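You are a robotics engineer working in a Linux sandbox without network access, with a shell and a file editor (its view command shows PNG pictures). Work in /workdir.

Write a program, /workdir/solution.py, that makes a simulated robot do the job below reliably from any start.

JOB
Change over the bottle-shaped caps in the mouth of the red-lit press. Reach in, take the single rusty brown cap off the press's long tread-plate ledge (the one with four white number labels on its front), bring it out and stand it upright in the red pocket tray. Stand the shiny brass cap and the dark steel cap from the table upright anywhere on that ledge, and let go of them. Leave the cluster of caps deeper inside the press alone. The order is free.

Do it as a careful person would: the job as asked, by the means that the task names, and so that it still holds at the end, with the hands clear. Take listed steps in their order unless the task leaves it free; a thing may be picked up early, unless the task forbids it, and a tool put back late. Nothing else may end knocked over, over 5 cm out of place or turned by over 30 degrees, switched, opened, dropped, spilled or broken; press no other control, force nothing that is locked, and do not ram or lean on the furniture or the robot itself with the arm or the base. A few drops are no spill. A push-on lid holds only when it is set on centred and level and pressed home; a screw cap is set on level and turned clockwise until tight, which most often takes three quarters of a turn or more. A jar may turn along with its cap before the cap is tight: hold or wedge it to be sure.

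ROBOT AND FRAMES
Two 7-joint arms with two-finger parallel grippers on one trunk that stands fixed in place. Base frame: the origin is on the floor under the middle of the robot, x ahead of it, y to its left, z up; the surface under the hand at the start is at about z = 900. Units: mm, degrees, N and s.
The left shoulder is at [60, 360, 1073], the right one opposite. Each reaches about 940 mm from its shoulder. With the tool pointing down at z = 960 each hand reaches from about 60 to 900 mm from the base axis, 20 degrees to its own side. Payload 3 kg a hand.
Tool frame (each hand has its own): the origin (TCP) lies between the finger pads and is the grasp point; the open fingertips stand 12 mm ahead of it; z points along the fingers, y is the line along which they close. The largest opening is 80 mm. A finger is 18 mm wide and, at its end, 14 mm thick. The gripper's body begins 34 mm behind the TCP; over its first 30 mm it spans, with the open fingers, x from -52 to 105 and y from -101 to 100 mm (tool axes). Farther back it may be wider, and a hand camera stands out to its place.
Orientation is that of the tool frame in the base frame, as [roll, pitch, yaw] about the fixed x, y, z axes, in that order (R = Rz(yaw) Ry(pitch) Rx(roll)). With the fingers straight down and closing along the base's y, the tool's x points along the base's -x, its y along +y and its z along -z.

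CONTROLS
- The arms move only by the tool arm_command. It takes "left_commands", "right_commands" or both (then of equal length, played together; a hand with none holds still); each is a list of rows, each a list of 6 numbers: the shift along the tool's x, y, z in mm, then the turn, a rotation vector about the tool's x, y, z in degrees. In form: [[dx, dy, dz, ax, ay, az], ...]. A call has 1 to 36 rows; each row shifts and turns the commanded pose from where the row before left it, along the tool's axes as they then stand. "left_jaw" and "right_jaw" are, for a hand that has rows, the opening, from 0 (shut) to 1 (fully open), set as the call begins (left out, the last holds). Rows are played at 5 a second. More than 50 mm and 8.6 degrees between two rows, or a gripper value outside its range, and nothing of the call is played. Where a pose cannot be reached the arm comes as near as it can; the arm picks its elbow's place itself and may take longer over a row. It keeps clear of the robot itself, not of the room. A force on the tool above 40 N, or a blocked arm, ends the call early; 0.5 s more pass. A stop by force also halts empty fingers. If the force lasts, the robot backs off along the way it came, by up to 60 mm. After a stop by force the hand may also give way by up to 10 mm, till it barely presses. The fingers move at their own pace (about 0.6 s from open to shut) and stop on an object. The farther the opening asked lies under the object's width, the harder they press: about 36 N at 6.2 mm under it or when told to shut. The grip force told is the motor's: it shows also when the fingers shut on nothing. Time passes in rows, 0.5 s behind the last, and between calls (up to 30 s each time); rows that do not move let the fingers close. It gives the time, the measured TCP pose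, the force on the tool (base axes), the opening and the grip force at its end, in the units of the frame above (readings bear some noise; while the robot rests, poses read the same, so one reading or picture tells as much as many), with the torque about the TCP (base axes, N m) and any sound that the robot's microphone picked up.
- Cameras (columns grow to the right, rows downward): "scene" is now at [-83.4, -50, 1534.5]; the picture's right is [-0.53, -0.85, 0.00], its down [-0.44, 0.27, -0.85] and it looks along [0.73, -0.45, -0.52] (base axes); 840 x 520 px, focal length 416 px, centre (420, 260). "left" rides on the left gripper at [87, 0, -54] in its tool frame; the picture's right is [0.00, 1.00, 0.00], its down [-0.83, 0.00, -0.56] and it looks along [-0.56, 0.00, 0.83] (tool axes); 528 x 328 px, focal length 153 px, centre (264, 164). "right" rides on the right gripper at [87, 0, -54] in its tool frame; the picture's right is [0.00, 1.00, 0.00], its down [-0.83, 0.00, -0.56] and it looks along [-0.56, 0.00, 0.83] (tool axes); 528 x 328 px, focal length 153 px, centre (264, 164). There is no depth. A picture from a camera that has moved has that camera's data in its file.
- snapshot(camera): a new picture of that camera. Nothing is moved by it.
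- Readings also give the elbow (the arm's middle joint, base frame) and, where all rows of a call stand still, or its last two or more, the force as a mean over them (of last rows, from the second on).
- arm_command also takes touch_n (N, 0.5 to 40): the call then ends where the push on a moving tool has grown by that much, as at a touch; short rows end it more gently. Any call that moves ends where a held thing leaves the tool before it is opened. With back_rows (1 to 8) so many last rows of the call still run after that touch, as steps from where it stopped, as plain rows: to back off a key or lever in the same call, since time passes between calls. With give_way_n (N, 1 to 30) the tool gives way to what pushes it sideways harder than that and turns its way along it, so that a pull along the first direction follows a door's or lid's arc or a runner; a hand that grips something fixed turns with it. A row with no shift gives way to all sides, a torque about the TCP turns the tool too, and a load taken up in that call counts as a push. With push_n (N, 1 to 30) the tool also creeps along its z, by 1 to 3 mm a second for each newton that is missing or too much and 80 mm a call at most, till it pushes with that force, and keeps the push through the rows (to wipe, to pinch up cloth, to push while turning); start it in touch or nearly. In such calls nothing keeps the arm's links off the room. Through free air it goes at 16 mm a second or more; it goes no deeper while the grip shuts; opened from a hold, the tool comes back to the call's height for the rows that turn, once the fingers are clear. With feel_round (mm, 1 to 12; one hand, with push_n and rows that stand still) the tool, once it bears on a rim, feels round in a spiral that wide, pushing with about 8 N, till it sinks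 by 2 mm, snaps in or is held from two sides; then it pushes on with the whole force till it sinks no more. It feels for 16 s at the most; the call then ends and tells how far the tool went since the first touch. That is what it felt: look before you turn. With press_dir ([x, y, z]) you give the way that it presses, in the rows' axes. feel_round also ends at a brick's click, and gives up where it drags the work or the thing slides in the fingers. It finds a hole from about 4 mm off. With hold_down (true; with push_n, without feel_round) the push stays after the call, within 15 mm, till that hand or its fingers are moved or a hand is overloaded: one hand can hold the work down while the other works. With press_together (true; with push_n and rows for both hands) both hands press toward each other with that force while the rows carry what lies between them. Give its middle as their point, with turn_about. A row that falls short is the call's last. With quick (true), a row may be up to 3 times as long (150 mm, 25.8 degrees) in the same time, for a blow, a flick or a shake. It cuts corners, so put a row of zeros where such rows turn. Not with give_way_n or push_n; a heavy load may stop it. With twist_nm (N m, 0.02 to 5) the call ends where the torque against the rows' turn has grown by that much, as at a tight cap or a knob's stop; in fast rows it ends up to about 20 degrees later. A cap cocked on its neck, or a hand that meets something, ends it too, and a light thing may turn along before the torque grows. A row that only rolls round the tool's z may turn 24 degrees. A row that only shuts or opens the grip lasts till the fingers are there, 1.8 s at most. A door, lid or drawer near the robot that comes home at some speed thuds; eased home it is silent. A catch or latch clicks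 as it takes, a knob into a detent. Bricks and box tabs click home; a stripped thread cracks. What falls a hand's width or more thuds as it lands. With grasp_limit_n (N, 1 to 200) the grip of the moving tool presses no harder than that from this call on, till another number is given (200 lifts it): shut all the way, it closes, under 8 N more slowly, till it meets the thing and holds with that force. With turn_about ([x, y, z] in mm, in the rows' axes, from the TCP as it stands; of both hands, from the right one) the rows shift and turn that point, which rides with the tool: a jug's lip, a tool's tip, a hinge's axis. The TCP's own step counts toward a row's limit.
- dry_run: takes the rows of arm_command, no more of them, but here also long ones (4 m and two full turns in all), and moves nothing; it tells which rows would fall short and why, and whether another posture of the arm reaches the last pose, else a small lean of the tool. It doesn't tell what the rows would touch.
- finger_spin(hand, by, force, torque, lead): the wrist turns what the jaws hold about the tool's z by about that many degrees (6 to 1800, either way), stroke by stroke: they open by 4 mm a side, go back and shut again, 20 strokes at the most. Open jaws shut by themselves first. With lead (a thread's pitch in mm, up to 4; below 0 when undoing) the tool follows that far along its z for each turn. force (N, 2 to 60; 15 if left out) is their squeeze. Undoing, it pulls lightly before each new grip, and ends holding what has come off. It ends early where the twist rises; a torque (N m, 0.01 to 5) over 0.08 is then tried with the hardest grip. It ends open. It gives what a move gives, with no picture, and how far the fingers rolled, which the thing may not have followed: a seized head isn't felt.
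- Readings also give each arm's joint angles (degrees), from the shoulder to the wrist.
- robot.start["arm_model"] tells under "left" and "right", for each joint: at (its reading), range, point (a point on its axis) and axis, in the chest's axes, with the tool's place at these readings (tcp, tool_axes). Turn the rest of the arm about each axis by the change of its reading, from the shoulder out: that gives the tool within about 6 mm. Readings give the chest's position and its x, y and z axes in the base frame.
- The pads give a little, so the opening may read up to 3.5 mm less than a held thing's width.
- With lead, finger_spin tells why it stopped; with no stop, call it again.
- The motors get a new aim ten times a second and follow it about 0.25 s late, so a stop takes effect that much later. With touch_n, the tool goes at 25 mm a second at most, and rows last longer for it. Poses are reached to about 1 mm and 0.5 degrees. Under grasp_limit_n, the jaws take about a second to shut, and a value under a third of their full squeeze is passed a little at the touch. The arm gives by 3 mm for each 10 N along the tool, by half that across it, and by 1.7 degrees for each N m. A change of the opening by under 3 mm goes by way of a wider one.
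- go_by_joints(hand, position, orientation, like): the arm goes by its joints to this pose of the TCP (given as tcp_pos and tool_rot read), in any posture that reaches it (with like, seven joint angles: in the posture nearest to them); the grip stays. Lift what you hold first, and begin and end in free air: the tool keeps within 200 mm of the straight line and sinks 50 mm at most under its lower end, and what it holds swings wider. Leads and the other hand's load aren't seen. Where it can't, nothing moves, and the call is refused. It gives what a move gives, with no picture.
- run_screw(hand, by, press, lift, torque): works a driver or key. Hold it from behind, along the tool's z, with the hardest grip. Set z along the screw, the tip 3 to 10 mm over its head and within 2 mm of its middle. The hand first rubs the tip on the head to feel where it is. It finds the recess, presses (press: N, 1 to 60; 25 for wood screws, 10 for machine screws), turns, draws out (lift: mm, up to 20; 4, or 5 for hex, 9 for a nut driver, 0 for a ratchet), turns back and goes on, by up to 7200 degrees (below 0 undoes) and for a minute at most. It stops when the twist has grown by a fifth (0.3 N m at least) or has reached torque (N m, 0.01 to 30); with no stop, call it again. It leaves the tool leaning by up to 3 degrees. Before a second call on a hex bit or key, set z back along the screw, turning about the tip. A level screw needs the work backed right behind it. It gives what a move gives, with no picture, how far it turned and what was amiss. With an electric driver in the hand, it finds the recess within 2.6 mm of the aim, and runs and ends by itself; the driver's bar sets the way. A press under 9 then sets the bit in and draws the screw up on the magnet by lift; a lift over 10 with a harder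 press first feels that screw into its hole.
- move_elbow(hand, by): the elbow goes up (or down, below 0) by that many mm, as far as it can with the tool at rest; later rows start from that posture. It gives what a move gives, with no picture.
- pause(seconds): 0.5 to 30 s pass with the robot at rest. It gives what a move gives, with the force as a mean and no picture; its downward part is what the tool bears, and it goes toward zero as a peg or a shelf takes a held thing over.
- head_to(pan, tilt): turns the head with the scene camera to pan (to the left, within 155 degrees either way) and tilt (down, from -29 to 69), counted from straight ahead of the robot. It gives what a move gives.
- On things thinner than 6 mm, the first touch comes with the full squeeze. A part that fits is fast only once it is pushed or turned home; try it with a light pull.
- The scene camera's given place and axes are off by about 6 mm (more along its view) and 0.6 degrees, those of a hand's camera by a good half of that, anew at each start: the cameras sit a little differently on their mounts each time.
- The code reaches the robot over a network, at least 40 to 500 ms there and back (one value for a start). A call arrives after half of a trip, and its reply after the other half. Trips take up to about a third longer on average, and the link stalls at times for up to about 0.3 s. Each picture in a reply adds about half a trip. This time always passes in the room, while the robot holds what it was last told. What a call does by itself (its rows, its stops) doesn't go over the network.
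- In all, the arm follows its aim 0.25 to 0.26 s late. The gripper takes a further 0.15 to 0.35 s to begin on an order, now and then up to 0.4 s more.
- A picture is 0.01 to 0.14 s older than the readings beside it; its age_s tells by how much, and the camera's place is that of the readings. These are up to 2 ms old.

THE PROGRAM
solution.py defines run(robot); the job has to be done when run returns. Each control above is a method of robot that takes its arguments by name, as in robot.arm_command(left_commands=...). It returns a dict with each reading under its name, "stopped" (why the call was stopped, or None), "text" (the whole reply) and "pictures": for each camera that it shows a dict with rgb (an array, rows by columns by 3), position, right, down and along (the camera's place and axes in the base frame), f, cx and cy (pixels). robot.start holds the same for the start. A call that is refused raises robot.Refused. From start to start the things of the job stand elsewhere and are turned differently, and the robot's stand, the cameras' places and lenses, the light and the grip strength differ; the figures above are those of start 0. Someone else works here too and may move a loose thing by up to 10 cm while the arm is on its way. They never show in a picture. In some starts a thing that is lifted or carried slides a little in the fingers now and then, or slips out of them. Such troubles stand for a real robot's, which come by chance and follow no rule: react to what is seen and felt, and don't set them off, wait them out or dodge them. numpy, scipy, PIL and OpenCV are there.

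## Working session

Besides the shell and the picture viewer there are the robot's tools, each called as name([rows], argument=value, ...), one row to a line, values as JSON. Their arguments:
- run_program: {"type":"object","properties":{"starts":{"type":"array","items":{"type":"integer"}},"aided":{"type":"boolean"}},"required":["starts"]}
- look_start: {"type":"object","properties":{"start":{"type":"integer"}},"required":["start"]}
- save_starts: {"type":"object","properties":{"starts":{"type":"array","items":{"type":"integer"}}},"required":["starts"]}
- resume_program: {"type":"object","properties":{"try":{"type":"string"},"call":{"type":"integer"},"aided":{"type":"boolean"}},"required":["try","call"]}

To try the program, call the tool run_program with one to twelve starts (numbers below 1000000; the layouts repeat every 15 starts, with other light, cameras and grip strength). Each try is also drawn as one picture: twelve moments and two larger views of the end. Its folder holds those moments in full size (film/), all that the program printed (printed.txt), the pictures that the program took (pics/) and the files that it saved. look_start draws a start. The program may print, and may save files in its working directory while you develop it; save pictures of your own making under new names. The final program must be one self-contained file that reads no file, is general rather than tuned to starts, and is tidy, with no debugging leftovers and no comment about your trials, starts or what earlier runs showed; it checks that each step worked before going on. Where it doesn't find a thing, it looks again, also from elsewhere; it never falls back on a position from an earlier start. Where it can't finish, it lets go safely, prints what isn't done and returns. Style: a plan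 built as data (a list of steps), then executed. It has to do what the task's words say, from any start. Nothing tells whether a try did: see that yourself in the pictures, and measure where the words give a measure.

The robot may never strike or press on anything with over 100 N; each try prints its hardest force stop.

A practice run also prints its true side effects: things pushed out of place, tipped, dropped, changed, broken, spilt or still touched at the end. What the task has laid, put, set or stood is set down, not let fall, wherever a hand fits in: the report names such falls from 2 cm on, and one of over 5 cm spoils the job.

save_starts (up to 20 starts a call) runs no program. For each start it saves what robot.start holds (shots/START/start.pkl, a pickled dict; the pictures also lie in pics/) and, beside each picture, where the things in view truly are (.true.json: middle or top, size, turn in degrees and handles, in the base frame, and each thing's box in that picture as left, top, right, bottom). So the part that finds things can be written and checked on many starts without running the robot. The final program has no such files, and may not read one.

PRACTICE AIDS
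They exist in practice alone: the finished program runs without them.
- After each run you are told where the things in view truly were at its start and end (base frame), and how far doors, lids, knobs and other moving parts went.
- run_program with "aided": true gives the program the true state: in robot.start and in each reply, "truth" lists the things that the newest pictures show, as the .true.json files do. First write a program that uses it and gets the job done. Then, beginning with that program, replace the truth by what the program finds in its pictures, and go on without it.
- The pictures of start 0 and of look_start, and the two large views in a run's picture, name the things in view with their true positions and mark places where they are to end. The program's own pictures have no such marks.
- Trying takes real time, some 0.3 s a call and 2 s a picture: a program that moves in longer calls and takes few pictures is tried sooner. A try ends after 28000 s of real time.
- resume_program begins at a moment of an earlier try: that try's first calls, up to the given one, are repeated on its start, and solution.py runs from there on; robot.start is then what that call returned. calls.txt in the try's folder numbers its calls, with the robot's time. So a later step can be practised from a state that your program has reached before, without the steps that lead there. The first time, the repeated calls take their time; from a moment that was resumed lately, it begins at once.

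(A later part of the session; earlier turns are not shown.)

```bash
cd /workdir/dev; cat src/10_head.py src/20_arm.py
```

```text
"""Change over the caps of the red-lit press.

The rusty cap goes from the ledge into a pocket of the red tray; the brass cap
and the steel cap go from the table onto the ledge. The arm on the side of the
tray does the work, with the hand tilted so that it reaches the ledge and its
camera looks down on the cap. A cap that slips out is looked for and picked up
again, by the other arm if need be. The steps are listed in PLAN, at the end.
Units are mm, degrees and N, in the base frame unless said otherwise.
"""
from contextlib import suppress
from dataclasses import dataclass
from functools import cache
from itertools import chain, cycle, islice, product
from operator import itemgetter
from typing import Callable

import cv2
import numpy as np
from scipy.ndimage import distance_transform_edt, map_coordinates
from scipy.sparse.csgraph import dijkstra
from scipy.spatial.transform import Rotation

UP = np.array([0.0, 0.0, 1.0])
LEVEL = np.array([1.0, 1.0, 0.0])

# Sizes of the things. Where they stand is measured anew in every run.
TABLE_Z = 900.0
LEDGE_Z = 1166.0
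LEDGE_HALF = np.array([60.0, 480.0])
LEDGE_FRONT = -76.0
LEDGE_LANE = -30.0     # where caps are raised and lowered, well away from the ledge's open back
GLOW_REACH = 280.0
POCKET_Z = TABLE_Z + 6.0
TRAY_HALF = np.array([68.0, 116.0])
TRAY_BODY_HALF = np.array([68.0, 99.0])
TRAY_HEIGHT = 30.0
POCKET_HALF = np.array([23.0, 23.0])
POCKET_RIM = 26.0
POCKETS = [(x, y) for x in (-31.5, 31.5) for y in (-63.0, 0.0, 63.0)]
CAP_RADIUS = 18.2
CAP_HEIGHT = 78.0
OPEN, SHUT = 80.0, 0.0
GRIPPING = 29.5        # the full squeeze on a cap's body; the fingers cannot snap onto its neck and flick it away
PARKING = np.array([280.0, 450.0, 1440.0])


class Setback(Exception):
    """A step went wrong; it may be tried again after a fresh look."""


class Slip(Setback):
    """The cap has moved in the fingers, or has left them."""


class Unreachable(Setback):
    """None of the routes on offer can be taken."""


# ---------------------------------------------------------------- geometry

def unit(v):
    return v / np.linalg.norm(v, axis=-1, keepdims=True)


def heading(degrees):
    return np.array([np.cos(np.radians(degrees)), np.sin(np.radians(degrees)), 0.0])


def azimuth_of(vector):
    return np.degrees(np.arctan2(vector[1], vector[0]))


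def about_z(degrees):
    return np.column_stack([heading(degrees), heading(degrees + 90), UP])


def outside(beyond):
    """The signed distance from a solid, given how far a point lies beyond each pair of its faces."""
    return np.linalg.norm(np.maximum(beyond, 0), axis=-1) + np.minimum(beyond.max(-1), 0)


def tilted(azimuth, tilt):
    """Tool axes with the fingers leaning from straight down toward azimuth, camera on top."""
    sin, cos = np.sin(np.radians(tilt)), np.cos(np.radians(tilt))
    x = cos * heading(azimuth) + sin * UP
    z = sin * heading(azimuth) - cos * UP
    return np.column_stack([x, np.cross(z, x), z])


@dataclass
class Pose:
    """An origin and the axes (as columns) of a frame."""
    origin: np.ndarray
    axes: np.ndarray

    @staticmethod
    def level(x, y, z, yaw):
        return Pose(np.array([x, y, z], float), about_z(yaw))

    @property
    def yaw(self):
        return azimuth_of(self.axes[:, 0])

    def out_of(self, local):
        return np.asarray(local) @ self.axes.T + self.origin

    def into(self, points):
        return (np.asarray(points) - self.origin) @ self.axes

    def shifted(self, by):
        return Pose(self.origin + by, self.axes)


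@dataclass
class Cap:
    """The middle of a cap's foot, and the direction from there to its neck."""
    foot: np.ndarray
    axis: np.ndarray

    @staticmethod
    def around(middle, axis):
        return Cap(middle - axis * CAP_HEIGHT / 2, axis)

    @property
    def middle(self):
        return self.foot + self.axis * CAP_HEIGHT / 2

    @property
    def top(self):
        return self.foot + self.axis * CAP_HEIGHT

    @property
    def upright(self):
        return self.axis[2] > np.cos(np.radians(12))

    def shifted(self, by):
        return Cap(self.foot + by, self.axis)

    def out_of(self, frame):
        return Cap(frame.out_of(self.foot), frame.axes @ self.axis)

    def into(self, frame):
        return Cap(frame.into(self.foot), self.axis @ frame.axes)

    def distance(self, points):
        height = (points - self.foot) @ self.axis
        radial = np.linalg.norm(points - self.foot - height[..., None] * self.axis, axis=-1)
        return np.min([outside(np.stack([radial - radius, np.abs(height - top / 2) - top / 2], -1))
                       for radius, top in ((CAP_RADIUS + 2, 60), (11, CAP_HEIGHT + 1))], 0)


@dataclass
class Box:
    """An obstacle."""
    centre: Pose
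    half: np.ndarray

    @staticmethod
    def within(frame, low, high):
        low, high = np.array(low, float), np.array(high, float)
        return Box(Pose(frame.out_of((low + high) / 2), frame.axes), (high - low) / 2)

    def distance(self, points):
        return outside(np.abs(self.centre.into(points)) - self.half)


def room(obstacles, points):
    """How far each point is from the nearest obstacle."""
    return np.min([obstacle.distance(points) for obstacle in obstacles], 0)


# The hand's camera in the tool frame, and a finger's sections from its tip back:
# z, inner and outer y from the pad's face, and half its width in x.
HAND_CAMERA = Pose(np.array([87.0, 0.0, -54.0]), np.array([[0, -0.8257, -0.564], [1, 0, 0], [0, -0.564, 0.8257]]))
FINGER = [(12, 0, 14, 9), (-10, 0, 15, 9), (-24, 6, 25, 11), (-40, 6, 36, 12)]


def furniture(ledge):
    """What is fixed in the cell, set out from the middle of the ledge's top."""
    table = TABLE_Z - LEDGE_Z
    spans = [
        ((-700, -2000, table - 60), (500, 2000, table)),            # table top
        ((LEDGE_FRONT, -510, -56), (75, 530, 0)),                   # ledge
        ((LEDGE_FRONT, -510, 0), (-69, 530, 20)),                   # lip along its front
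        ((LEDGE_FRONT, -510, 0), (75, -495, 20)),                   # lips at its ends
        ((LEDGE_FRONT, 510, 0), (75, 530, 20)),
        ((70, -520, table), (500, 700, -50)),                       # below it: bins, their handles, and posts
        ((61, -520, table), (90, 700, table + 138)),
        ((48, -520, table + 100), (90, 700, table + 126)),
        *[((48, y - 14, table), (90, y + 14, -50)) for y in range(-510, 511, 255)],
        ((85, -700, table), (500, 700, 45)),                        # chutes behind it
        ((130, -700, table), (500, 700, 900)),                      # inside of the press
        ((-300, 540, table), (130, 900, 900)),                      # post and hoses
        ((-850, 620, table), (-540, 1100, 10)),                     # control desk
        ((-675, -825, table), (-500, -660, table + 42)),            # height gauge: base, column and head
        ((-560, -770, table), (-510, -715, 60)),
        ((-650, -790, table + 125), (-510, -690, 60)),
        ((-465, -840, table), (-230, -660, table + 28)),            # scale
        ((-25, -810, table), (130, -555, table + 18)),              # foot plate of the press
        ((-700, -2000, table), (500, -890, 90)),                    # pan and stands
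    ]
    return [Box.within(ledge, low, high) for low, high in spans] + start_buttons(ledge)


def start_buttons(ledge):
    table = TABLE_Z - LEDGE_Z
    return [Box.within(ledge, (-408, y - 38, table), (-332, y + 38, table + 78)) for y in (-255, 255)]


def brinks(ledge):
    """The edges over which a cap could roll."""
    table = TABLE_Z - LEDGE_Z
    return [Box.within(ledge, (-900, -2000, table), (-650, 2000, table + 60)),
            Box.within(ledge, (40, -510, 0), (90, 530, 60))]


def table_space(ledge):
    """Where loose things may be on the table."""
    return Box.within(ledge, (-700, -890, TABLE_Z - LEDGE_Z), (50, 620, TABLE_Z - LEDGE_Z + 85))


def ledge_space(ledge):
    """Where loose things may be on the ledge."""
    return Box.within(ledge, (-80, -505, 0), (85, 525, 85))


# ------------------------------------------------- kinematics and planning

def hand_balls(opening, held=None):
    """Balls (x, y, z, radius) that cover the gripper, its camera, the wrist and a held cap, in the tool frame."""
    palm = [(x, y, z, 12) for x in (-40, -8, 24) for y in np.linspace(-89, 89, 9) for z in (-50, -75, -100)]
    fingers = [(0, side * (opening / 2 + y), z, radius)
               for side in (-1, 1) for y, z, radius in ((7, 3, 12), (12, -14, 13), (18, -30, 14))]
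    behind = [(87, 0, -56, 24), (55, 0, -72, 20), (0, 0, -135, 60), (0, 0, -190, 55), (0, 0, -235, 55)]
    load = [(*(held.foot + held.axis * height), CAP_RADIUS + 3) for height in (12, 36, 60)] if held else []
    return np.array(palm + fingers + behind + load, float)


OPEN_HAND, SHUT_HAND = hand_balls(OPEN), hand_balls(SHUT)


def hand_gap(obstacles, pose, balls=OPEN_HAND):
    return (room(obstacles, pose.out_of(balls[:, :3])) - balls[:, 3]).min()


class Arm:
    """Kinematics of one arm, for many postures at once (joint angles in radians)."""

    def __init__(self, model, chest):
        self.at = np.radians(model["at"])
        self.low, self.high = np.radians(model["range"]).T
        self.points = np.array(model["point"]) + chest
        self.axes = unit(np.array(model["axis"]))
        self.tcp = np.array(model["tcp"]) + chest
        self.tool = Rotation.from_matrix(np.transpose(model["tool_axes"])).as_matrix()
        self.shoulder = self.points[0]

    def forward(self, q):
        """TCP, tool axes, and each joint's point and axis."""
        q = np.atleast_2d(q)
        turn, shift = np.tile(np.eye(3), (len(q), 1, 1)), np.zeros((len(q), 3))
        points, axes = [], []
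        for point, axis, angle in zip(self.points, self.axes, (q - self.at).T[..., None, None]):
            points.append(turn @ point + shift)
            axes.append(turn @ axis)
            cross = np.cross(np.eye(3), axis)
            turn = turn @ (np.eye(3) + np.sin(angle) * cross + (1 - np.cos(angle)) * (cross @ cross))
            shift = points[-1] - turn @ point
        return turn @ self.tcp + shift, turn @ self.tool, np.stack(points, 1), np.stack(axes, 1)

    def pose(self, q):
        tcp, tool, _, _ = self.forward(q)
        return Pose(tcp[0], tool[0])

    def solve(self, origins, tool_axes, seeds, rounds=30):
        """The postures near the seeds that reach the poses, and which of them do."""
        q = np.array(seeds, float, ndmin=2)
        for _ in range(rounds):
            tcp, tool, points, axes = self.forward(q)
            turn = Rotation.from_matrix(tool_axes @ tool.transpose(0, 2, 1)).as_rotvec()
            error = np.hstack([(origins - tcp) / 300, turn])
            effect = np.concatenate([np.cross(axes, tcp[:, None] - points) / 300, axes], 2)
            damped = effect.transpose(0, 2, 1) @ effect + 1e-3 * np.eye(6)
            step = (effect @ np.linalg.solve(damped, error[..., None]))[..., 0]
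            step *= 0.5 / np.maximum(0.5, np.abs(step).max(1, keepdims=True))
            q = np.clip(q + step, self.low + 0.05, self.high - 0.05)
        return q, np.linalg.norm(error, axis=1) < 4e-3

    def leeway(self, q):
        """Degrees to the nearest joint limit or to a stretched elbow."""
        limits = np.minimum(q - self.low, self.high - q).min(1)
        return np.minimum(np.degrees(limits), np.degrees(q[:, 3]) - 30)

    def balls(self, q, on_tool=OPEN_HAND):
        """Centres and radii of the balls on the tool, and of balls that cover the links."""
        tcp, tool, points, axes = self.forward(q)
        elbow, wrist, hinge = points[:, 3], points[:, 4], axes[:, 5]
        links = [elbow + (wrist - elbow) * part for part in (0, 0.25, 0.5, 0.75, 1)]
        links += [wrist + 70 * hinge, wrist - 70 * hinge]
        centres = np.hstack([tcp[:, None] + on_tool[:, :3] @ tool.transpose(0, 2, 1), np.stack(links, 1)])
        return centres, np.r_[on_tool[:, 3], [70] * 5, [58] * 2]

    def as_boxes(self, q):
        """This arm as obstacles for the other one."""
        centres, radii = self.balls(q)
        _, _, points, _ = self.forward(q)
        parts = [(centre, radius) for centre, radius in zip(centres[0], radii) if radius > 20]
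        parts += [((self.shoulder + points[0, 3]) / 2, 75), (self.pose(q).out_of([0, 0, -50]), 100)]
        return [Box(Pose(centre, np.eye(3)), np.full(3, 0.9 * radius)) for centre, radius in parts]

    def pedestal(self):
        return Box.within(Pose(self.shoulder, np.eye(3)), (-90, -80, -400), (70, 80, 70))


class Planner:
    """Finds postures and ways for one arm among obstacles."""
    PLAIN = np.random.default_rng(0).uniform([-80, -30, -50, 40, -90, 10, -200], [80, 50, 50, 150, 90, 130, 100], (24, 7))
    WRIST_OVER = [(side * turn, 60, -side * turn, 90, side * wrist, bend, side * 90)
                  for side in (-1, 1) for turn, wrist, bend in ((20, 140, 45), (50, 140, 45), (40, 60, 0))]
    SEEDS = np.radians(np.vstack([PLAIN, WRIST_OVER]))
    LEAST_GAP = 3.0
    TRAVEL_WEIGHTS = np.array([1.0, 1.0, 1.0, 0.5, 0.7, 0.3, 0.2])
    DETOURS = [(x, 0, z) for x, z in ((0, 30), (0, 80), (-80, 80), (-70, 0), (-140, 0), (-220, 50), (0, 160),
                                      (-80, 160), (-160, 160), (80, 160), (-80, 260), (-200, 260), (80, 260))]

    def __init__(self, arm, on_tool, obstacles):
        self.arm, self.on_tool, self.obstacles = arm, on_tool, obstacles

    def gaps(self, q, links_only=False):
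        """The gap to each obstacle (rows) in each posture (columns)."""
        centres, radii = self.arm.balls(q, self.on_tool[:0] if links_only else self.on_tool)
        return np.array([(obstacle.distance(centres) - radii).min(1) for obstacle in self.obstacles])

    def posture_cost(self, q, now):
        _, _, points, _ = self.arm.forward(q)
        low_elbow = np.maximum(self.arm.shoulder[2] + 150 - points[:, 3, 2], 0)
        twisted = np.maximum(np.degrees(np.abs(q[:, [0, 2, 4]])) - 60, 0).sum(1)
        cramped = np.maximum(22 - self.arm.leeway(q), 0)
        return 4 * np.abs(q - now) @ self.TRAVEL_WEIGHTS + 0.1 * low_elbow + 0.15 * twisted + 1.5 * cramped

    def rank(self, routes, penalties, now):
        """The routes that can be followed, best first, as (cost, index, first posture).

        A route is a list of tool poses, followed in straight lines; all are equally long.
        """
        origins = np.array([[pose.origin for pose in route] for route in routes])
        axes = np.array([[pose.axes for pose in route] for route in routes])
        seeds = np.vstack([now, self.SEEDS])
        index = np.repeat(np.arange(len(routes)), len(seeds))
        q, reached = self.arm.solve(origins[index, -1], axes[index, -1], np.tile(seeds, (len(routes), 1)))
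        reached &= (self.arm.leeway(q) > 6) & (self.gaps(q, links_only=True).min(0) >= self.LEAST_GAP)
        cost = np.where(reached, self.posture_cost(q, now), np.inf).reshape(len(routes), -1)
        cheapest = np.argsort(cost, 1)[:, :max(3, 300 // len(routes))]
        keep = (cheapest + len(seeds) * np.arange(len(routes))[:, None]).ravel()
        keep = keep[reached[keep]]
        if not len(keep):
            return []
        q, index = q[keep], index[keep]
        cost, gap, good = self.posture_cost(q, now), self.gaps(q).min(0), reached[keep]
        for leg in range(origins.shape[1] - 1, 0, -1):
            for part in (1 / 3, 2 / 3, 1):
                origin = origins[index, leg] * (1 - part) + origins[index, leg - 1] * part
                q, reached = self.arm.solve(origin, axes[index, leg - 1], q, 8)
                good &= reached & (self.arm.leeway(q) > 6)
                gap = np.minimum(gap, self.gaps(q).min(0))
        cost = np.maximum(cost, self.posture_cost(q, now)) + 1.5 * np.maximum(22 - gap, 0) + np.array(penalties)[index]
        return [(cost[k], index[k], q[k]) for k in np.argsort(cost) if good[k] and gap[k] >= self.LEAST_GAP]

    def choices(self, offers, now):
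        """Of some (route, penalty), those that can be followed, about best first, as (route, first posture)."""
        roomy = (offer for offer in sorted(offers, key=lambda offer: offer[1])
                 if all(hand_gap(self.obstacles, pose, self.on_tool) >= self.LEAST_GAP for pose in offer[0]))
        while batch := list(islice(roomy, 150)):
            for _, index, posture in self.rank(*zip(*batch), now)[:12]:
                yield batch[index][0], posture

    def way(self, start, goal, margin):
        """Postures that lead from start to goal clear of the obstacles; none if no way is found.

        The way keeps a margin from each obstacle, or less from those that are close at its ends.
        """
        ends = self.gaps(np.array([start, goal])).min(1)
        wanted = np.minimum(margin * np.minimum(ends / 50, 1), ends - 4)[:, None]

        @cache
        def clear(a, b):
            return (self.gaps(np.linspace(nodes[a], nodes[b], 25)) >= wanted).all()

        nodes = np.array([start, goal])
        if clear(0, 1):
            return [goal]
        seeds = np.repeat(np.linspace(start, goal, 5), len(self.DETOURS), 0)
        tcp, tool, _, _ = self.arm.forward(seeds)
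        q, reached = self.arm.solve(tcp + np.tile(self.DETOURS, (5, 1)), tool, seeds)
        nodes = np.vstack([nodes, q[reached & (self.gaps(q) >= wanted).all(0)]])
        heights = self.arm.forward(nodes)[0][:, 2] - TABLE_Z
        lengths = np.abs(nodes[:, None] - nodes) @ self.TRAVEL_WEIGHTS + 0.003 * (heights[:, None] + heights)
        for _ in range(150):
            onward = dijkstra(lengths, indices=1, return_predecessors=True)[1]
            if onward[0] < 0:
                break
            legs = [(0, onward[0])]
            while legs[-1][1] != 1:
                legs.append((legs[-1][1], onward[legs[-1][1]]))
            blocked = [leg for leg in legs if not clear(*leg)]
            if not blocked:
                return [nodes[b] for _, b in legs]
            for a, b in blocked:
                lengths[a, b] = lengths[b, a] = np.inf
        return []


# ------------------------------------------------------------ robot's hand

class Hand:
    """One arm of the real robot: moves that are checked, and its latest readings."""
    STILL = [0.0] * 6

    def __init__(self, robot, side):
        self.robot, self.side = robot, side
        self.readings = robot.start
        self.arm = Arm(robot.start["arm_model"][side], np.array(robot.start["chest position"]))
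        self.parking = Pose(PARKING * (1, np.sign(self.arm.shoulder[1]), 1), tilted(180, 0))
        self.home = self.arm.shoulder * LEVEL + (370, 0, TABLE_Z)     # where on the table it works most easily
        self.lens = {}      # what is known of its camera
        self.gripping = False
        self.bumps = []     # obstacles that mark where it has met something unforeseen

    def read(self, name):
        return np.array(self.readings[f"{self.side}_{name}"])

    @property
    def pose(self):
        return Pose(self.read("tcp_pos"), Rotation.from_euler("xyz", self.read("tool_rot"), degrees=True).as_matrix())

    @property
    def joints(self):
        return np.radians(self.read("joint angles"))

    @property
    def width(self):
        return float(self.read("grip_width"))

    @property
    def holding(self):
        return self.gripping and self.width > GRIPPING + 1.5

    def take(self, readings):
        """Keeps new readings; tells whether the call was stopped."""
        self.readings = readings
        if self.gripping and not self.holding:
            raise Slip("the fingers are empty")
        return readings["stopped"] is not None

    def rest(self, seconds=0.5):
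        self.take(self.robot.pause(seconds=seconds))

    def play(self, rows, **options):
        return self.take(self.robot.arm_command(**{f"{self.side}_commands": rows}, **options))

    def set_jaw(self, opening):
        self.gripping = False
        self.play([self.STILL] * 5, **{f"{self.side}_jaw": opening / OPEN})

    def grip(self):
        self.set_jaw(GRIPPING)
        if abs(self.width - 2 * CAP_RADIUS) > 4:
            raise Setback("the fingers did not close on the cap's body")
        self.gripping = True

    def rows_through(self, goals, step):
        rows = []
        for start, goal in zip([self.pose, *goals], goals):
            shift = goal.origin - start.origin
            turn = Rotation.from_matrix(start.axes.T @ goal.axes).as_rotvec(degrees=True)
            needed = np.ceil(max(np.linalg.norm(shift) / step, np.linalg.norm(turn) / 5))
            count = int(np.clip(needed, 1, 34 // len(goals)))
            axes = start.axes @ Rotation.from_rotvec(np.outer(np.arange(count) / count, turn), degrees=True).as_matrix()
            rows += [(np.r_[shift @ at, turn] / count).tolist() for at in axes]
        return rows

    def glide(self, *goals, step=20.0):
        """Goes in straight lines."""
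        if self.play(self.rows_through(goals, step) + [self.STILL] * 2):
            raise Setback(self.readings["stopped"])
        if np.linalg.norm(self.pose.origin - goals[-1].origin) > 6:
            raise Setback("the arm fell short of its aim")

    def creep(self, goal, step=2.0, touch=3.0):
        """Goes gently in a straight line till it touches; tells whether it did."""
        return self.play(self.rows_through([goal], step), touch_n=touch)

    def _go_by_joints(self, q):
        pose = self.arm.pose(q)
        angles = Rotation.from_matrix(pose.axes).as_euler("xyz", degrees=True)
        return self.take(self.robot.go_by_joints(hand=self.side, position=pose.origin.tolist(),
                                                 orientation=angles.tolist(), like=np.degrees(q).tolist()))

    def swing(self, goal):
        """Goes by its joints to a posture, in pieces so that it keeps to the planned way; False if refused.

        If it bumps into something, it marks the place and goes back the way it came.
        """
        start = self.joints
        postures = np.linspace(start, goal, 1 + int(np.ceil(np.abs(goal - start).max() / np.radians(100))))
        try:
            for before, q in zip(postures, postures[1:]):
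                if self._go_by_joints(q):
                    why = self.readings["stopped"]
                    self.bumps.append(Box.within(self.pose, (-40, -60, -200), (60, 60, 0)))
                    self._go_by_joints(before)
                    raise Setback(why)
        except self.robot.Refused:
            return False
        return True
```

```bash
cd /workdir/dev; cat src/38_routes.py
```

```text
# ------------------------------------------------------------------ routes
# Each function offers routes to choose from, as (list of tool poses, penalty).

GRIP_HEIGHT = 45.0
TILT_PENALTIES = {45: 0, 50: 1, 55: 3, 60: 6, 38: 12, 28: 50}
LYING_GRIPS = [(0, 54.0), (15, 62.0), (25, 70.0), (35, OPEN), (0, 47.0)]    # the fingers' skew to the cap, and opening
NUDGE_LEANS = [(0, 0), (0, 20), (0, 45), *product([180], (-20, 0, 45, 54, 60, 66)), *product((90, -90), (0, 35, 50))]
RAKE_HOVER = 7.0        # a rake begins so far above the cap, and goes the rest by touch
LIFT = 42.0
CARRY_HEIGHT = 110.0    # over the table: a cap passes over what stands there, and does not fall far if it slips


def backed(pose):
    """Drawn back along the fingers: clear of a cap, and with the camera above it."""
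    return pose.shifted(-100 * pose.axes[:, 2] + 10 * UP)


def raised(pose):
    """Drawn back, and so high that a held cap passes over standing ones."""
    return backed(pose).shifted(30 * UP)


def ducked(pose):
    """Drawn back almost level, so as to come out from under the ledge."""
    return pose.shifted(-170 * heading(azimuth_of(pose.axes[:, 2])) + 30 * UP)


def down_from_ledge(lifted, ledge):
    """From just above the ledge: out over its lip, and down in front of it to where caps are carried."""
    foremost = (ledge.into(lifted.out_of(OPEN_HAND[:, :3]))[:, 0] + OPEN_HAND[:, 3]).max()
    foremost = max(foremost, ledge.into(lifted.origin)[0] + 55)     # the held cap
    out = lifted.shifted((LEDGE_FRONT - 28 - foremost) * ledge.axes[:, 0])
    return [out, out.shifted((TABLE_Z + CARRY_HEIGHT - LEDGE_Z - LIFT) * UP)]


def viewing(target, azimuth, dip, distance):
    """The tool pose from which the camera looks at a target, and sees it above the fingers."""
    axes = tilted(azimuth, 112 - dip)
    eye = target - distance * (np.cos(np.radians(dip)) * heading(azimuth) - np.sin(np.radians(dip)) * UP)
    return Pose(eye - axes @ HAND_CAMERA.origin, axes)


def view_routes(target, azimuth, dip, distance, spread=40):
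    return [([viewing(target, azimuth + turn, dip - flatter, distance)], 0.4 * abs(turn) + 0.8 * flatter)
            for turn in np.linspace(-spread, spread, 9) for flatter in (0, 10, 20)]


def close_view_routes(target, obstacles, azimuth, dip):
    """Views from all round that have a free line of sight; those from an azimuth and a dip are best."""
    offers = []
    for turn, slope, distance in product(range(-180, 180, 20), (85, 70, 60, 50, 40, 30), (210, 290)):
        pose = viewing(target, azimuth + turn, slope, distance)
        sight = target + np.linspace(0.25, 1, 12)[:, None] * (pose.out_of(HAND_CAMERA.origin) - target)
        if room(obstacles, sight).min() > 15:
            offers.append(([pose], 0.1 * abs(turn) + 0.8 * abs(slope - dip) + 0.2 * distance))
    return offers


def grip_height(held):
    return -held.foot @ held.axis


def standing_tilt(held):
    """The tilt of the tool at which a held cap is upright."""
    return np.degrees(np.arctan2(held.axis[0], -held.axis[2]))


def regrips_needed(held, kind):
    """0 if a cap so held can go to its place; 1 if it has to be stood on the table first; 2 if laid there."""
    room_below = ((OPEN_HAND[:, :3] - held.foot) @ held.axis - OPEN_HAND[:, 3]).min()
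    if room_below < 7:
        return 2
    tilt = standing_tilt(held)
    camera_above, camera_below = 33 < tilt < 66 and room_below > 21, -50 < tilt < -33
    if kind == "rusty":     # it goes into a pocket only if it sits firmly and the camera sees its top
        return 0 if camera_above and grip_height(held) < 60 else 1
    return 0 if camera_above or camera_below else 1


def fits_in_hand(held, opening):
    """Tells whether a cap so placed clears the palm, and the fingers as they go round it."""
    heights, radii = CAP_PROFILE
    nearest_palm = (held.foot[2] + heights * held.axis[2] - radii * np.hypot(*held.axis[:2])).min()
    pad_edges = np.array(list(product((-9, 9), (-opening / 2, opening / 2), range(-30, 13, 6))))
    return nearest_palm > -31 and held.distance(pad_edges).min() > 3


def squared(held):
    """A cap turns square to the fingers as they close on it."""
    axis = unit(held.axis * (1, 0, 1))
    return Cap((held.foot + grip_height(held) * (held.axis - axis)) * (1, 0, 1), axis)


def standing_grasps(cap, kind):
    """Tool poses round an upright cap, as (pose, penalty); on the way to the ledge, the hand should turn little."""
    turning = 0.0 if kind == "rusty" else 0.15
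    return [(Pose(cap.foot + GRIP_HEIGHT * cap.axis, tilted(azimuth, tilt)), penalty + turning * abs(azimuth))
            for azimuth, (tilt, penalty) in product(range(-180, 180, 10), TILT_PENALTIES.items())]


def lying_grasps(cap, kind, skew, opening):
    """Tool poses round a lying cap, askew to it by so many degrees, as (pose, penalty)."""
    grasps = []
    turns = {way + side * skew for way in (0, 180) for side in (-1, 1)}
    tilts = range(-20, 61, 8) if skew else range(-28, 61, 4)
    for turn, tilt, height, above in product(sorted(turns), tilts, (49, 38, 26, 14), (1, 5)):
        grasp = Pose(cap.foot + height * cap.axis + above * UP, tilted(azimuth_of(cap.axis) + turn, tilt))
        held = cap.into(grasp)
        if fits_in_hand(held, opening) and (not skew or 20 < height < 45):
            regrips = regrips_needed(squared(held), kind)
            grasps.append((grasp, 45 * regrips + 0.3 * abs(tilt) * (regrips == 2) + 2.5 * above + 9 * (height < 20)))
    return grasps


def grasp_routes(grasps, ledge):
    """Ways to pick a cap up with one of some (pose, penalty): hover, grasp, lift, bring out."""
    routes = []
    for grasp, penalty in grasps:
        lifted, on_ledge = grasp.shifted(LIFT * UP), grasp.origin[2] > LEDGE_Z
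        if on_ledge:
            lifted = lifted.shifted(min(LEDGE_LANE - ledge.into(grasp.origin)[0], 0) * ledge.axes[:, 0])
        away = down_from_ledge(lifted, ledge) if on_ledge else [raised(grasp)]
        routes.append(([backed(grasp), grasp, lifted, *away], penalty))
        if not on_ledge and grasp.axes[2, 0] > 0.45:
            routes.append(([ducked(grasp), grasp, grasp.shifted(12 * UP), ducked(grasp)], penalty + 70))
    return routes


def nudge_starts(cap, azimuth):
    """Poses of the shut fingers, behind a lying cap or over it, to move it toward an azimuth, as (pose, penalty)."""
    way = heading(azimuth)
    lengthways = cap.axis @ way
    behind = cap.middle - (22 + (CAP_HEIGHT / 2 if abs(lengthways) > 0.5 else CAP_RADIUS)) * way
    for lean, tilt in NUDGE_LEANS:
        axes = tilted(azimuth + lean, tilt)
        yield Pose(behind + 2 * UP, axes), 0
        if lengthways > -0.5:
            yield Pose(behind + 21 * UP, axes), 4      # this clears a lip
        corners = np.array(list(product((-9, 9), (-14, 14), (-10, 12)))) @ axes.T
        for angle in (0,) if abs(lengthways) > 0.5 else (10, 30):
            normal = np.cos(np.radians(angle)) * UP - np.sin(np.radians(angle)) * way
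            touching = corners[corners @ normal < (corners @ normal).min() + 1].mean(0)
            contact = cap.foot + 28 * cap.axis + CAP_RADIUS * normal
            yield Pose(contact - touching + RAKE_HOVER * UP, axes), 70 - angle


def nudge_approaches(cap, azimuth):
    """The ways to those poses that keep clear of the cap, as (hover, start, penalty)."""
    return [(hover, start, penalty + extra) for start, penalty in nudge_starts(cap, azimuth)
            for hover, extra in ((backed(start), 0), (ducked(start), 20))
            if all(hand_gap([cap], start.shifted(back * unit(hover.origin - start.origin)), SHUT_HAND) > -3
                   for back in range(0, 71, 14))]


def nudge_routes(cap, obstacles, toward):
    """Ways to push or rake a lying cap into the open: hover, at the cap, moved, drawn back."""
    routes = []
    outline = cap.foot + np.outer((10, 30, 50), cap.axis) + 5 * UP
    for azimuth in azimuth_of(cap.axis) + np.arange(0, 360, 90):
        approaches = nudge_approaches(cap, azimuth)
        for length in (18, 35, 60, 90, 130, 180):
            push = length * heading(azimuth)
            passing = room(obstacles, outline + np.linspace(0, 1, 8)[:, None, None] * push).min(1)
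            if passing.min() < min(passing[0] - 3, CAP_RADIUS):
                break
            grasps = [Pose(cap.middle + push + 7 * UP, tilted(azimuth_of(cap.axis) + turn, tilt))
                      for turn, tilt in product((0, 180), (0, 25, 45))]
            cramped = max(8 - max(hand_gap(obstacles, grasp) for grasp in grasps), 0)
            cost = 3 * cramped + 0.1 * length + 0.1 * np.linalg.norm(cap.middle + push - toward)
            stroke = push + 8 * heading(azimuth)
            routes += [([hover, start, start.shifted(stroke), hover.shifted(stroke + 15 * UP)], cost + penalty)
                       for hover, start, penalty in approaches]
    return routes


def setting_route(pose):
    """The way to set a cap down: draw near, hover, set down."""
    return [raised(pose), pose.shifted(LIFT * UP), pose]


def standing_routes(held, spots, azimuths=range(0, 360, 15)):
    """Ways to stand a held cap on one of some (place, penalty), with the fingers pointing toward an azimuth."""
    tilt = standing_tilt(held)
    turns = [tilted(azimuth + 180 * (tilt < 0), tilt) for azimuth in azimuths]
    return [(setting_route(Pose(spot - axes @ held.foot, axes)), penalty) for spot, penalty in spots for axes in turns]


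def ledge_routes(held, spots, ledge):
    """Ways to stand a held cap on the ledge: draw near below it, rise, hover, set down."""
    return [([*reversed(down_from_ledge(above, ledge)), above, pose], penalty)
            for (_, above, pose), penalty in standing_routes(held, spots, range(-40, 41, 10))]


def laying_routes(held, spots):
    """Ways to lay a held cap on one of some (place, penalty); it is best picked up with its neck toward the press."""
    turns = [tilted(azimuth, standing_tilt(held) % 180 - 90) for azimuth in range(0, 360, 20)]
    just_above = (CAP_RADIUS + 10) * UP     # the rest of the way is gone by touch
    return [(setting_route(Pose(spot + just_above - axes @ held.middle, axes)),
             penalty + 0.4 * abs(azimuth_of(axes @ held.axis))) for spot, penalty in spots for axes in turns]
```

```bash
cd /workdir/dev; sed -n 1,300p src/40_job.py
```

```text
# ---------------------------------------------------------------- the cell

KINDS = {"rusty": "in the tray", "brass": "on the ledge", "steel": "on the ledge"}


class Cell:
    """Where things were last seen."""
    UPRIGHT_BONUS = 0.07

    def __init__(self, tray, ledge):
        self.tray, self.ledge = tray, ledge
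        self.caps = {}
        self.clutter = Clutter(tray.origin)

    def spaces(self):
        return [table_space(self.ledge), ledge_space(self.ledge)]

    def caps_but(self, but):
        return [cap for kind, cap in self.caps.items() if kind != but]

    def obstacles(self, but):
        tray = Box.within(self.tray, (*-TRAY_HALF, 0), (*TRAY_HALF, TRAY_HEIGHT))
        return furniture(self.ledge) + [tray, self.clutter] + self.caps_but(but)

    def best_cap(self, view, kind, least, near=None):
        """The likeliest pose of a cap in a view, if it agrees well enough with the picture; else None."""
        found = resting_caps(view, kind, TABLE_Z, table_space(self.ledge))
        if view.camera.origin[2] > LEDGE_Z + CAP_HEIGHT:
            found += [(cap, agreement) for cap, agreement in resting_caps(view, kind, LEDGE_Z, ledge_space(self.ledge))
                      if abs(self.ledge.into(cap.middle)[0]) < LEDGE_HALF[0] + 8]
        found = [(agreement + self.UPRIGHT_BONUS * cap.upright, cap) for cap, agreement in found
                 if agreement > least and view.shows([cap.middle])[0]
                 and all(other.distance(cap.middle) > 8 for other in start_buttons(self.ledge) + self.caps_but(kind))
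                 and (near is None or np.linalg.norm(cap.middle - near) < 150)]
        return max(found, key=itemgetter(0), default=(0, None))[1]

    def notice(self, view, but=None):
        """Takes note of the green things, and of caps that are new or have been moved."""
        self.clutter.update(view)
        for kind in KINDS:
            cap = None if kind == but else self.best_cap(view, kind, 0.74)
            if cap is None:
                continue
            expected = kind == "rusty" and kind not in self.caps and cap.middle[2] > LEDGE_Z
            if self.ledge.into(cap.middle)[0] > -GLOW_REACH and not expected:
                continue    # in the red glow, the steel cap and the rusty one look alike
            well_seen = unit(view.camera.origin - cap.middle)[2] > 0.55 and view.shows([cap.foot, cap.top]).all()
            if kind not in self.caps or (well_seen and np.linalg.norm(cap.middle - self.caps[kind].middle) > 45):
                self.caps[kind] = cap

    def pockets(self):
        return self.tray.out_of([(x, y, POCKET_Z - TABLE_Z) for x, y in POCKETS])

    def in_place(self, kind):
        cap = self.caps[kind]
        if kind == "rusty":
            offsets = self.pockets() - cap.foot
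            return cap.upright and np.hypot(*offsets[:, :2].T).min() < 12 and abs(offsets[0, 2]) < 12
        return cap.upright and (np.abs(self.ledge.into(cap.foot)) < [*LEDGE_HALF - 8, 12]).all()

    def nearest_cap(self, spot, but):
        return min((np.linalg.norm(spot - cap.middle) for cap in self.caps_but(but)), default=np.inf)

    def pocket_spots(self, but):
        """The pockets, as (place, penalty); the best leave room to pick up the other caps."""
        return [(spot, 0.15 * max(260 - self.nearest_cap(spot, but), 0)) for spot in self.pockets()]

    def ledge_spots(self, but, near):
        """Places on the ledge with room for the hand, as (place, penalty); those near its ends are worst."""
        spots = {y: self.ledge.out_of([LEDGE_LANE, y, 0]) for y in range(-400, 401, 25)}
        return [(spot, 0.02 * abs(spot[1] - near[1]) + 0.08 * max(abs(y) - 250, 0))
                for y, spot in spots.items() if self.nearest_cap(spot, but) > 140]

    def table_spots(self, but, near):
        """The best few places on the table with room around them, as (place, penalty)."""
        spots = self.ledge.out_of(list(product(range(-560, -240, 40), range(-560, 400, 40), [TABLE_Z - LEDGE_Z])))
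        free = room(self.obstacles(but)[1:], spots + 15 * UP)
        penalties = 0.3 * np.maximum(130 - free, 0) + 0.05 * np.linalg.norm((spots - near) * LEVEL, axis=1)
        return [(spots[k], penalties[k]) for k in np.argsort(penalties)[:16] if free[k] > 60]

    def lookouts(self, offset):
        """Views (target, azimuth, dip, distance) that together show the ledge and the table, also under the ledge."""
        table = TABLE_Z - LEDGE_Z
        rows = [(-20, 0, (-330, -50, 230), (0, 75, 260)),
                (-500, table, (-480, -200, 80, 330), (180, 88, 330)),
                (-250, table, (-550, -250, 50, 300), (0, 70, 380)),
                (-50, table, (-450, -180, 90), (0, 45, 315))]
        return [(self.ledge.out_of([x, y + offset, z]), *aim) for x, z, ys, aim in rows for y in ys]


# ----------------------------------------------------------------- the job

class Job:
    """The robot at work. Each public method is a step of the plan and raises Setback if it fails."""
    HEAD_AIMS = [(0, 30), (30, 30), (-15, 30), (15, 40), (-30, 35), (40, 25), (-10, 45), (-55, 35), (55, 35)]
    TRAY_VIEWS = [(180, 88, 330), (110, 85, 210), (250, 85, 210), (180, 65, 228)]
    POCKET_TRIES = (0.0, 2.5, -2.5, 5.0, -5.0)
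    EASY_REACH = 820.0

    def __init__(self, robot):
        self.robot = robot
        self.hands = [Hand(robot, side) for side in ("left", "right")]
        self.hand, self.idle = self.hands
        self.main = None        # the hand on the side of the tray
        self.cell = None
        self.kind = None        # the cap that is being worked on
        self.held = None        # its pose in the tool frame, while it is gripped
        self.misses = 0         # how often it has failed to come to rest from this grip
        self.doubt = False      # whether it may have moved since it was seen
        self.retreat = None     # a free pose that the hand can reach in a straight line
        self.fallen = set()     # the caps that have slipped out, and have not been set down since
        self.given_up = []      # a cap is listed for each step that failed with it
        self.checked = set()    # the caps that were seen in their places after the last grip
        self.search_offsets = cycle((0, 100, -100))

    # ---- moving and looking

    def _planner(self, on_tool, but, extra=()):
        robot = self.idle.arm.as_boxes(self.idle.joints) + [hand.arm.pedestal() for hand in self.hands]
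        return Planner(self.hand.arm, on_tool, self.cell.obstacles(but) + robot + self.hand.bumps + list(extra))

    def _go(self, offers, opening=OPEN):
        """Goes to the beginning of the best of some (route, penalty), and returns that route."""
        planner = self._planner(hand_balls(opening), self.kind)
        traveller = self._planner(hand_balls(OPEN, self.held), self.kind if self.held else None, self.cell.spaces())
        for margin, most in ((35, 12), (15, 24)):
            for route, posture in islice(planner.choices(offers, self.hand.joints), most):
                way = traveller.way(self.hand.joints, posture, margin)
                if way:
                    self.retreat = None
                    if all(self.hand.swing(q) for q in way):
                        self.retreat = route[0]
                        return route
        raise Unreachable("the arm finds no way there")

    def _choose_hand(self, cap):
        """The main hand does the work, unless a cap is far from it and nearer to the other one."""
        spans = {hand: np.linalg.norm(cap.middle - hand.arm.shoulder) for hand in self.hands}
        if self.hand is (self.main if spans[self.main] < self.EASY_REACH else min(spans, key=spans.get)):
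            return
        self._go([([self.hand.parking], 0)])
        self.hand, self.idle, self.retreat = self.idle, self.hand, None
        if not self.hand.lens:
            view = self._survey(self.hand.home, 180, 88, 330)
            self.hand.lens = {"grey": table_grey(view, self.hand.home)}

    def _look(self):
        self.hand.rest()
        picture = self.robot.snapshot(camera=self.hand.side)["pictures"][self.hand.side]
        view = View(picture, self.hand.width, **self.hand.lens)
        view.mark_press(self.cell.ledge)
        return view

    def _look_from(self, offers):
        self._go(offers)
        view = self._look()
        if self.hand.lens:
            self.cell.notice(view, but=self.kind)
        return view

    def _survey(self, *aim):
        """Looks at a place, with the hand outside the spaces where unseen things may stand."""
        return self._look_from([offer for offer in view_routes(*aim) if hand_gap(self.cell.spaces(), offer[0][0]) > 0])

    def _head_views(self):
        for pan, tilt in self.HEAD_AIMS:
            self.robot.head_to(pan=pan, tilt=tilt)
            yield View(self.robot.snapshot(camera="scene")["pictures"]["scene"])

    def _see_tray(self, view):
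        tray = find_tray(view, self.cell.tray)
        if tray is None:
            raise Setback("the tray is not where it was")
        self.cell.tray = tray

    def _glimpse_tray(self, view):
        """From close by, too little of the tray may be in sight; its last sighting then stands."""
        with suppress(Setback):
            self._see_tray(view)

    # ---- steps that get to know the cell

    def find_places(self):
        for hand in self.hands:
            hand.glide(hand.parking, step=40)
        tray = ledge = None
        for view in chain([View(self.robot.start["pictures"]["scene"])], self._head_views()):
            tray = tray or spot_tray(view)
            ledge = ledge or match_ledge(view, (650, 1150), (-900, 1100), len(LABELS))
            if tray and ledge:
                self.hand, self.idle = sorted(self.hands, key=lambda hand: np.linalg.norm(hand.home - tray.origin))
                self.main, self.cell = self.hand, Cell(tray, ledge)
                return
        raise Setback("the tray or the ledge is not to be seen")

    def calibrate_camera(self):
        sightings = []
        for aim in self.TRAY_VIEWS * 3:
            view = self._survey(self.cell.tray.origin, *aim)
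            tray = find_tray(view, self.cell.tray)
            if tray is None:
                continue
            self.cell.tray = tray
            sightings = sightings[1 - len(self.TRAY_VIEWS):] + [(view, tray)]
            if len(sightings) < len(self.TRAY_VIEWS):
                continue
            mount, tray, misfit = calibrate(sightings)
            if misfit < 0.3:
                widest = max((view for view, _ in sightings), key=lambda view: view.camera.origin[2])
                widest.grey = table_grey(widest, tray.origin)
                self.hand.lens = {"mount": mount, "grey": widest.grey}
                self.cell.tray = tray
                self.cell.notice(widest)
                return
        raise Setback("the views of the tray do not agree")

    def measure_ledge(self):
        shoulder = self.cell.ledge.into(self.hand.arm.shoulder)[1]
        for offset in (0, 150, -150):
            target = self.cell.ledge.out_of([-20, np.clip(shoulder + offset, -270, 270), 0])
            view = self._survey(target, 0, 50, 330, 20)
            ledge = find_ledge(view, self.cell.ledge)
            if ledge is not None:
                self.cell.ledge = ledge
                self.cell.caps.pop("rusty", None)   # only now can it be told from the brown things behind the ledge
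                view.mark_press(ledge)
                self.cell.notice(view)
                return
        raise Setback("the labels of the ledge are not to be seen")

    # ---- finding a cap

    def _close_views(self, cap, dip):
        return close_view_routes(cap.middle, self.cell.obstacles(self.kind), 0, dip)

    def _inspect(self, near):
        """A cap's pose from two close views, or None if it is not there."""
        self._choose_hand(near)
        first = self._look_from(self._close_views(near, 85))
        near = self.cell.best_cap(first, self.kind, 0.5, near.middle)
        if near is None:
            return None
        sight = unit(first.camera.origin - near.middle)
        second = self._look_from([(route, penalty) for route, penalty in self._close_views(near, 50)
                                  if 0.5 < unit(route[0].out_of(HAND_CAMERA.origin) - near.middle) @ sight < 0.85])
        cap, agreement = cap_from_views([first, second], self.kind, near)
        return settled(cap) if agreement > 0.56 else None

    def _search(self, near):
        """Looks over the table and the ledge, beginning near a place."""
        lookouts = self.cell.lookouts(next(self.search_offsets))
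        for aim in sorted(lookouts, key=lambda aim: np.linalg.norm(aim[0] - near)):
            with suppress(Unreachable):
                rough = self.cell.best_cap(self._survey(*aim), self.kind, 0.62)
                cap = rough and self._inspect(rough)
                if cap:
                    return cap
        raise Setback("it is nowhere to be seen")

    def _locate(self):
        """Makes sure that the pose of the cap is known well enough to plan a grasp."""
        cap = self.cell.caps.get(self.kind)
        if cap is None or self.doubt or not cap.upright:
            near = self.hand.pose.origin if cap is None else cap.middle
            self.cell.caps.pop(self.kind, None)
            self.cell.caps[self.kind] = (cap and self._inspect(cap)) or self._search(near)
        self.doubt = False

    def _still_there(self, view, cap):
        """A cap as it is seen now, if it is about where and how it was; else the new sighting is noted."""
        if cap.upright:
            seen = self.cell.best_cap(view, self.kind, 0.55, cap.middle)
        else:
            seen, agreement = fit_cap([Patch(view, self.kind, cap.middle)], cap, SLIDES_AND_SWIVELS)
            seen = seen if agreement > 0.6 else None
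        if seen is not None:
            self.cell.caps[self.kind] = seen
            if seen.axis @ cap.axis > 0.95 and np.linalg.norm((seen.foot - cap.foot) * LEVEL) < 15:
                return cap.shifted((seen.foot - cap.foot) * LEVEL)
        raise Setback("the cap is not where it was")

    # ---- handling a cap

    def _close_on_standing(self, cap, grasp):
        """Goes round an upright cap, centres on it by its bore and grips it; returns its pose in the hand."""
        self.hand.glide(grasp, step=15)
        top = find_top(self._look(), cap, 10)
        if top is None:
            raise Setback("the cap does not stand between the fingers")
        self.hand.glide(grasp.shifted(top - cap.top), step=5)
        self.hand.grip()
        return cap.shifted(top - cap.top).into(self.hand.pose)

    def _close_on_lying(self, cap, grasp, opening):
        """Feels its way round a lying cap and grips it; returns its pose in the hand."""
        self.hand.set_jaw(opening)
        self.hand.glide(grasp.shifted(45 * unit(self.hand.pose.origin - grasp.origin)), step=15)
        if self.hand.creep(grasp, 3.0) and np.linalg.norm(self.hand.pose.origin - grasp.origin) > 5:
            raise Setback("the fingers met something beside the cap")
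        self.hand.grip()
```

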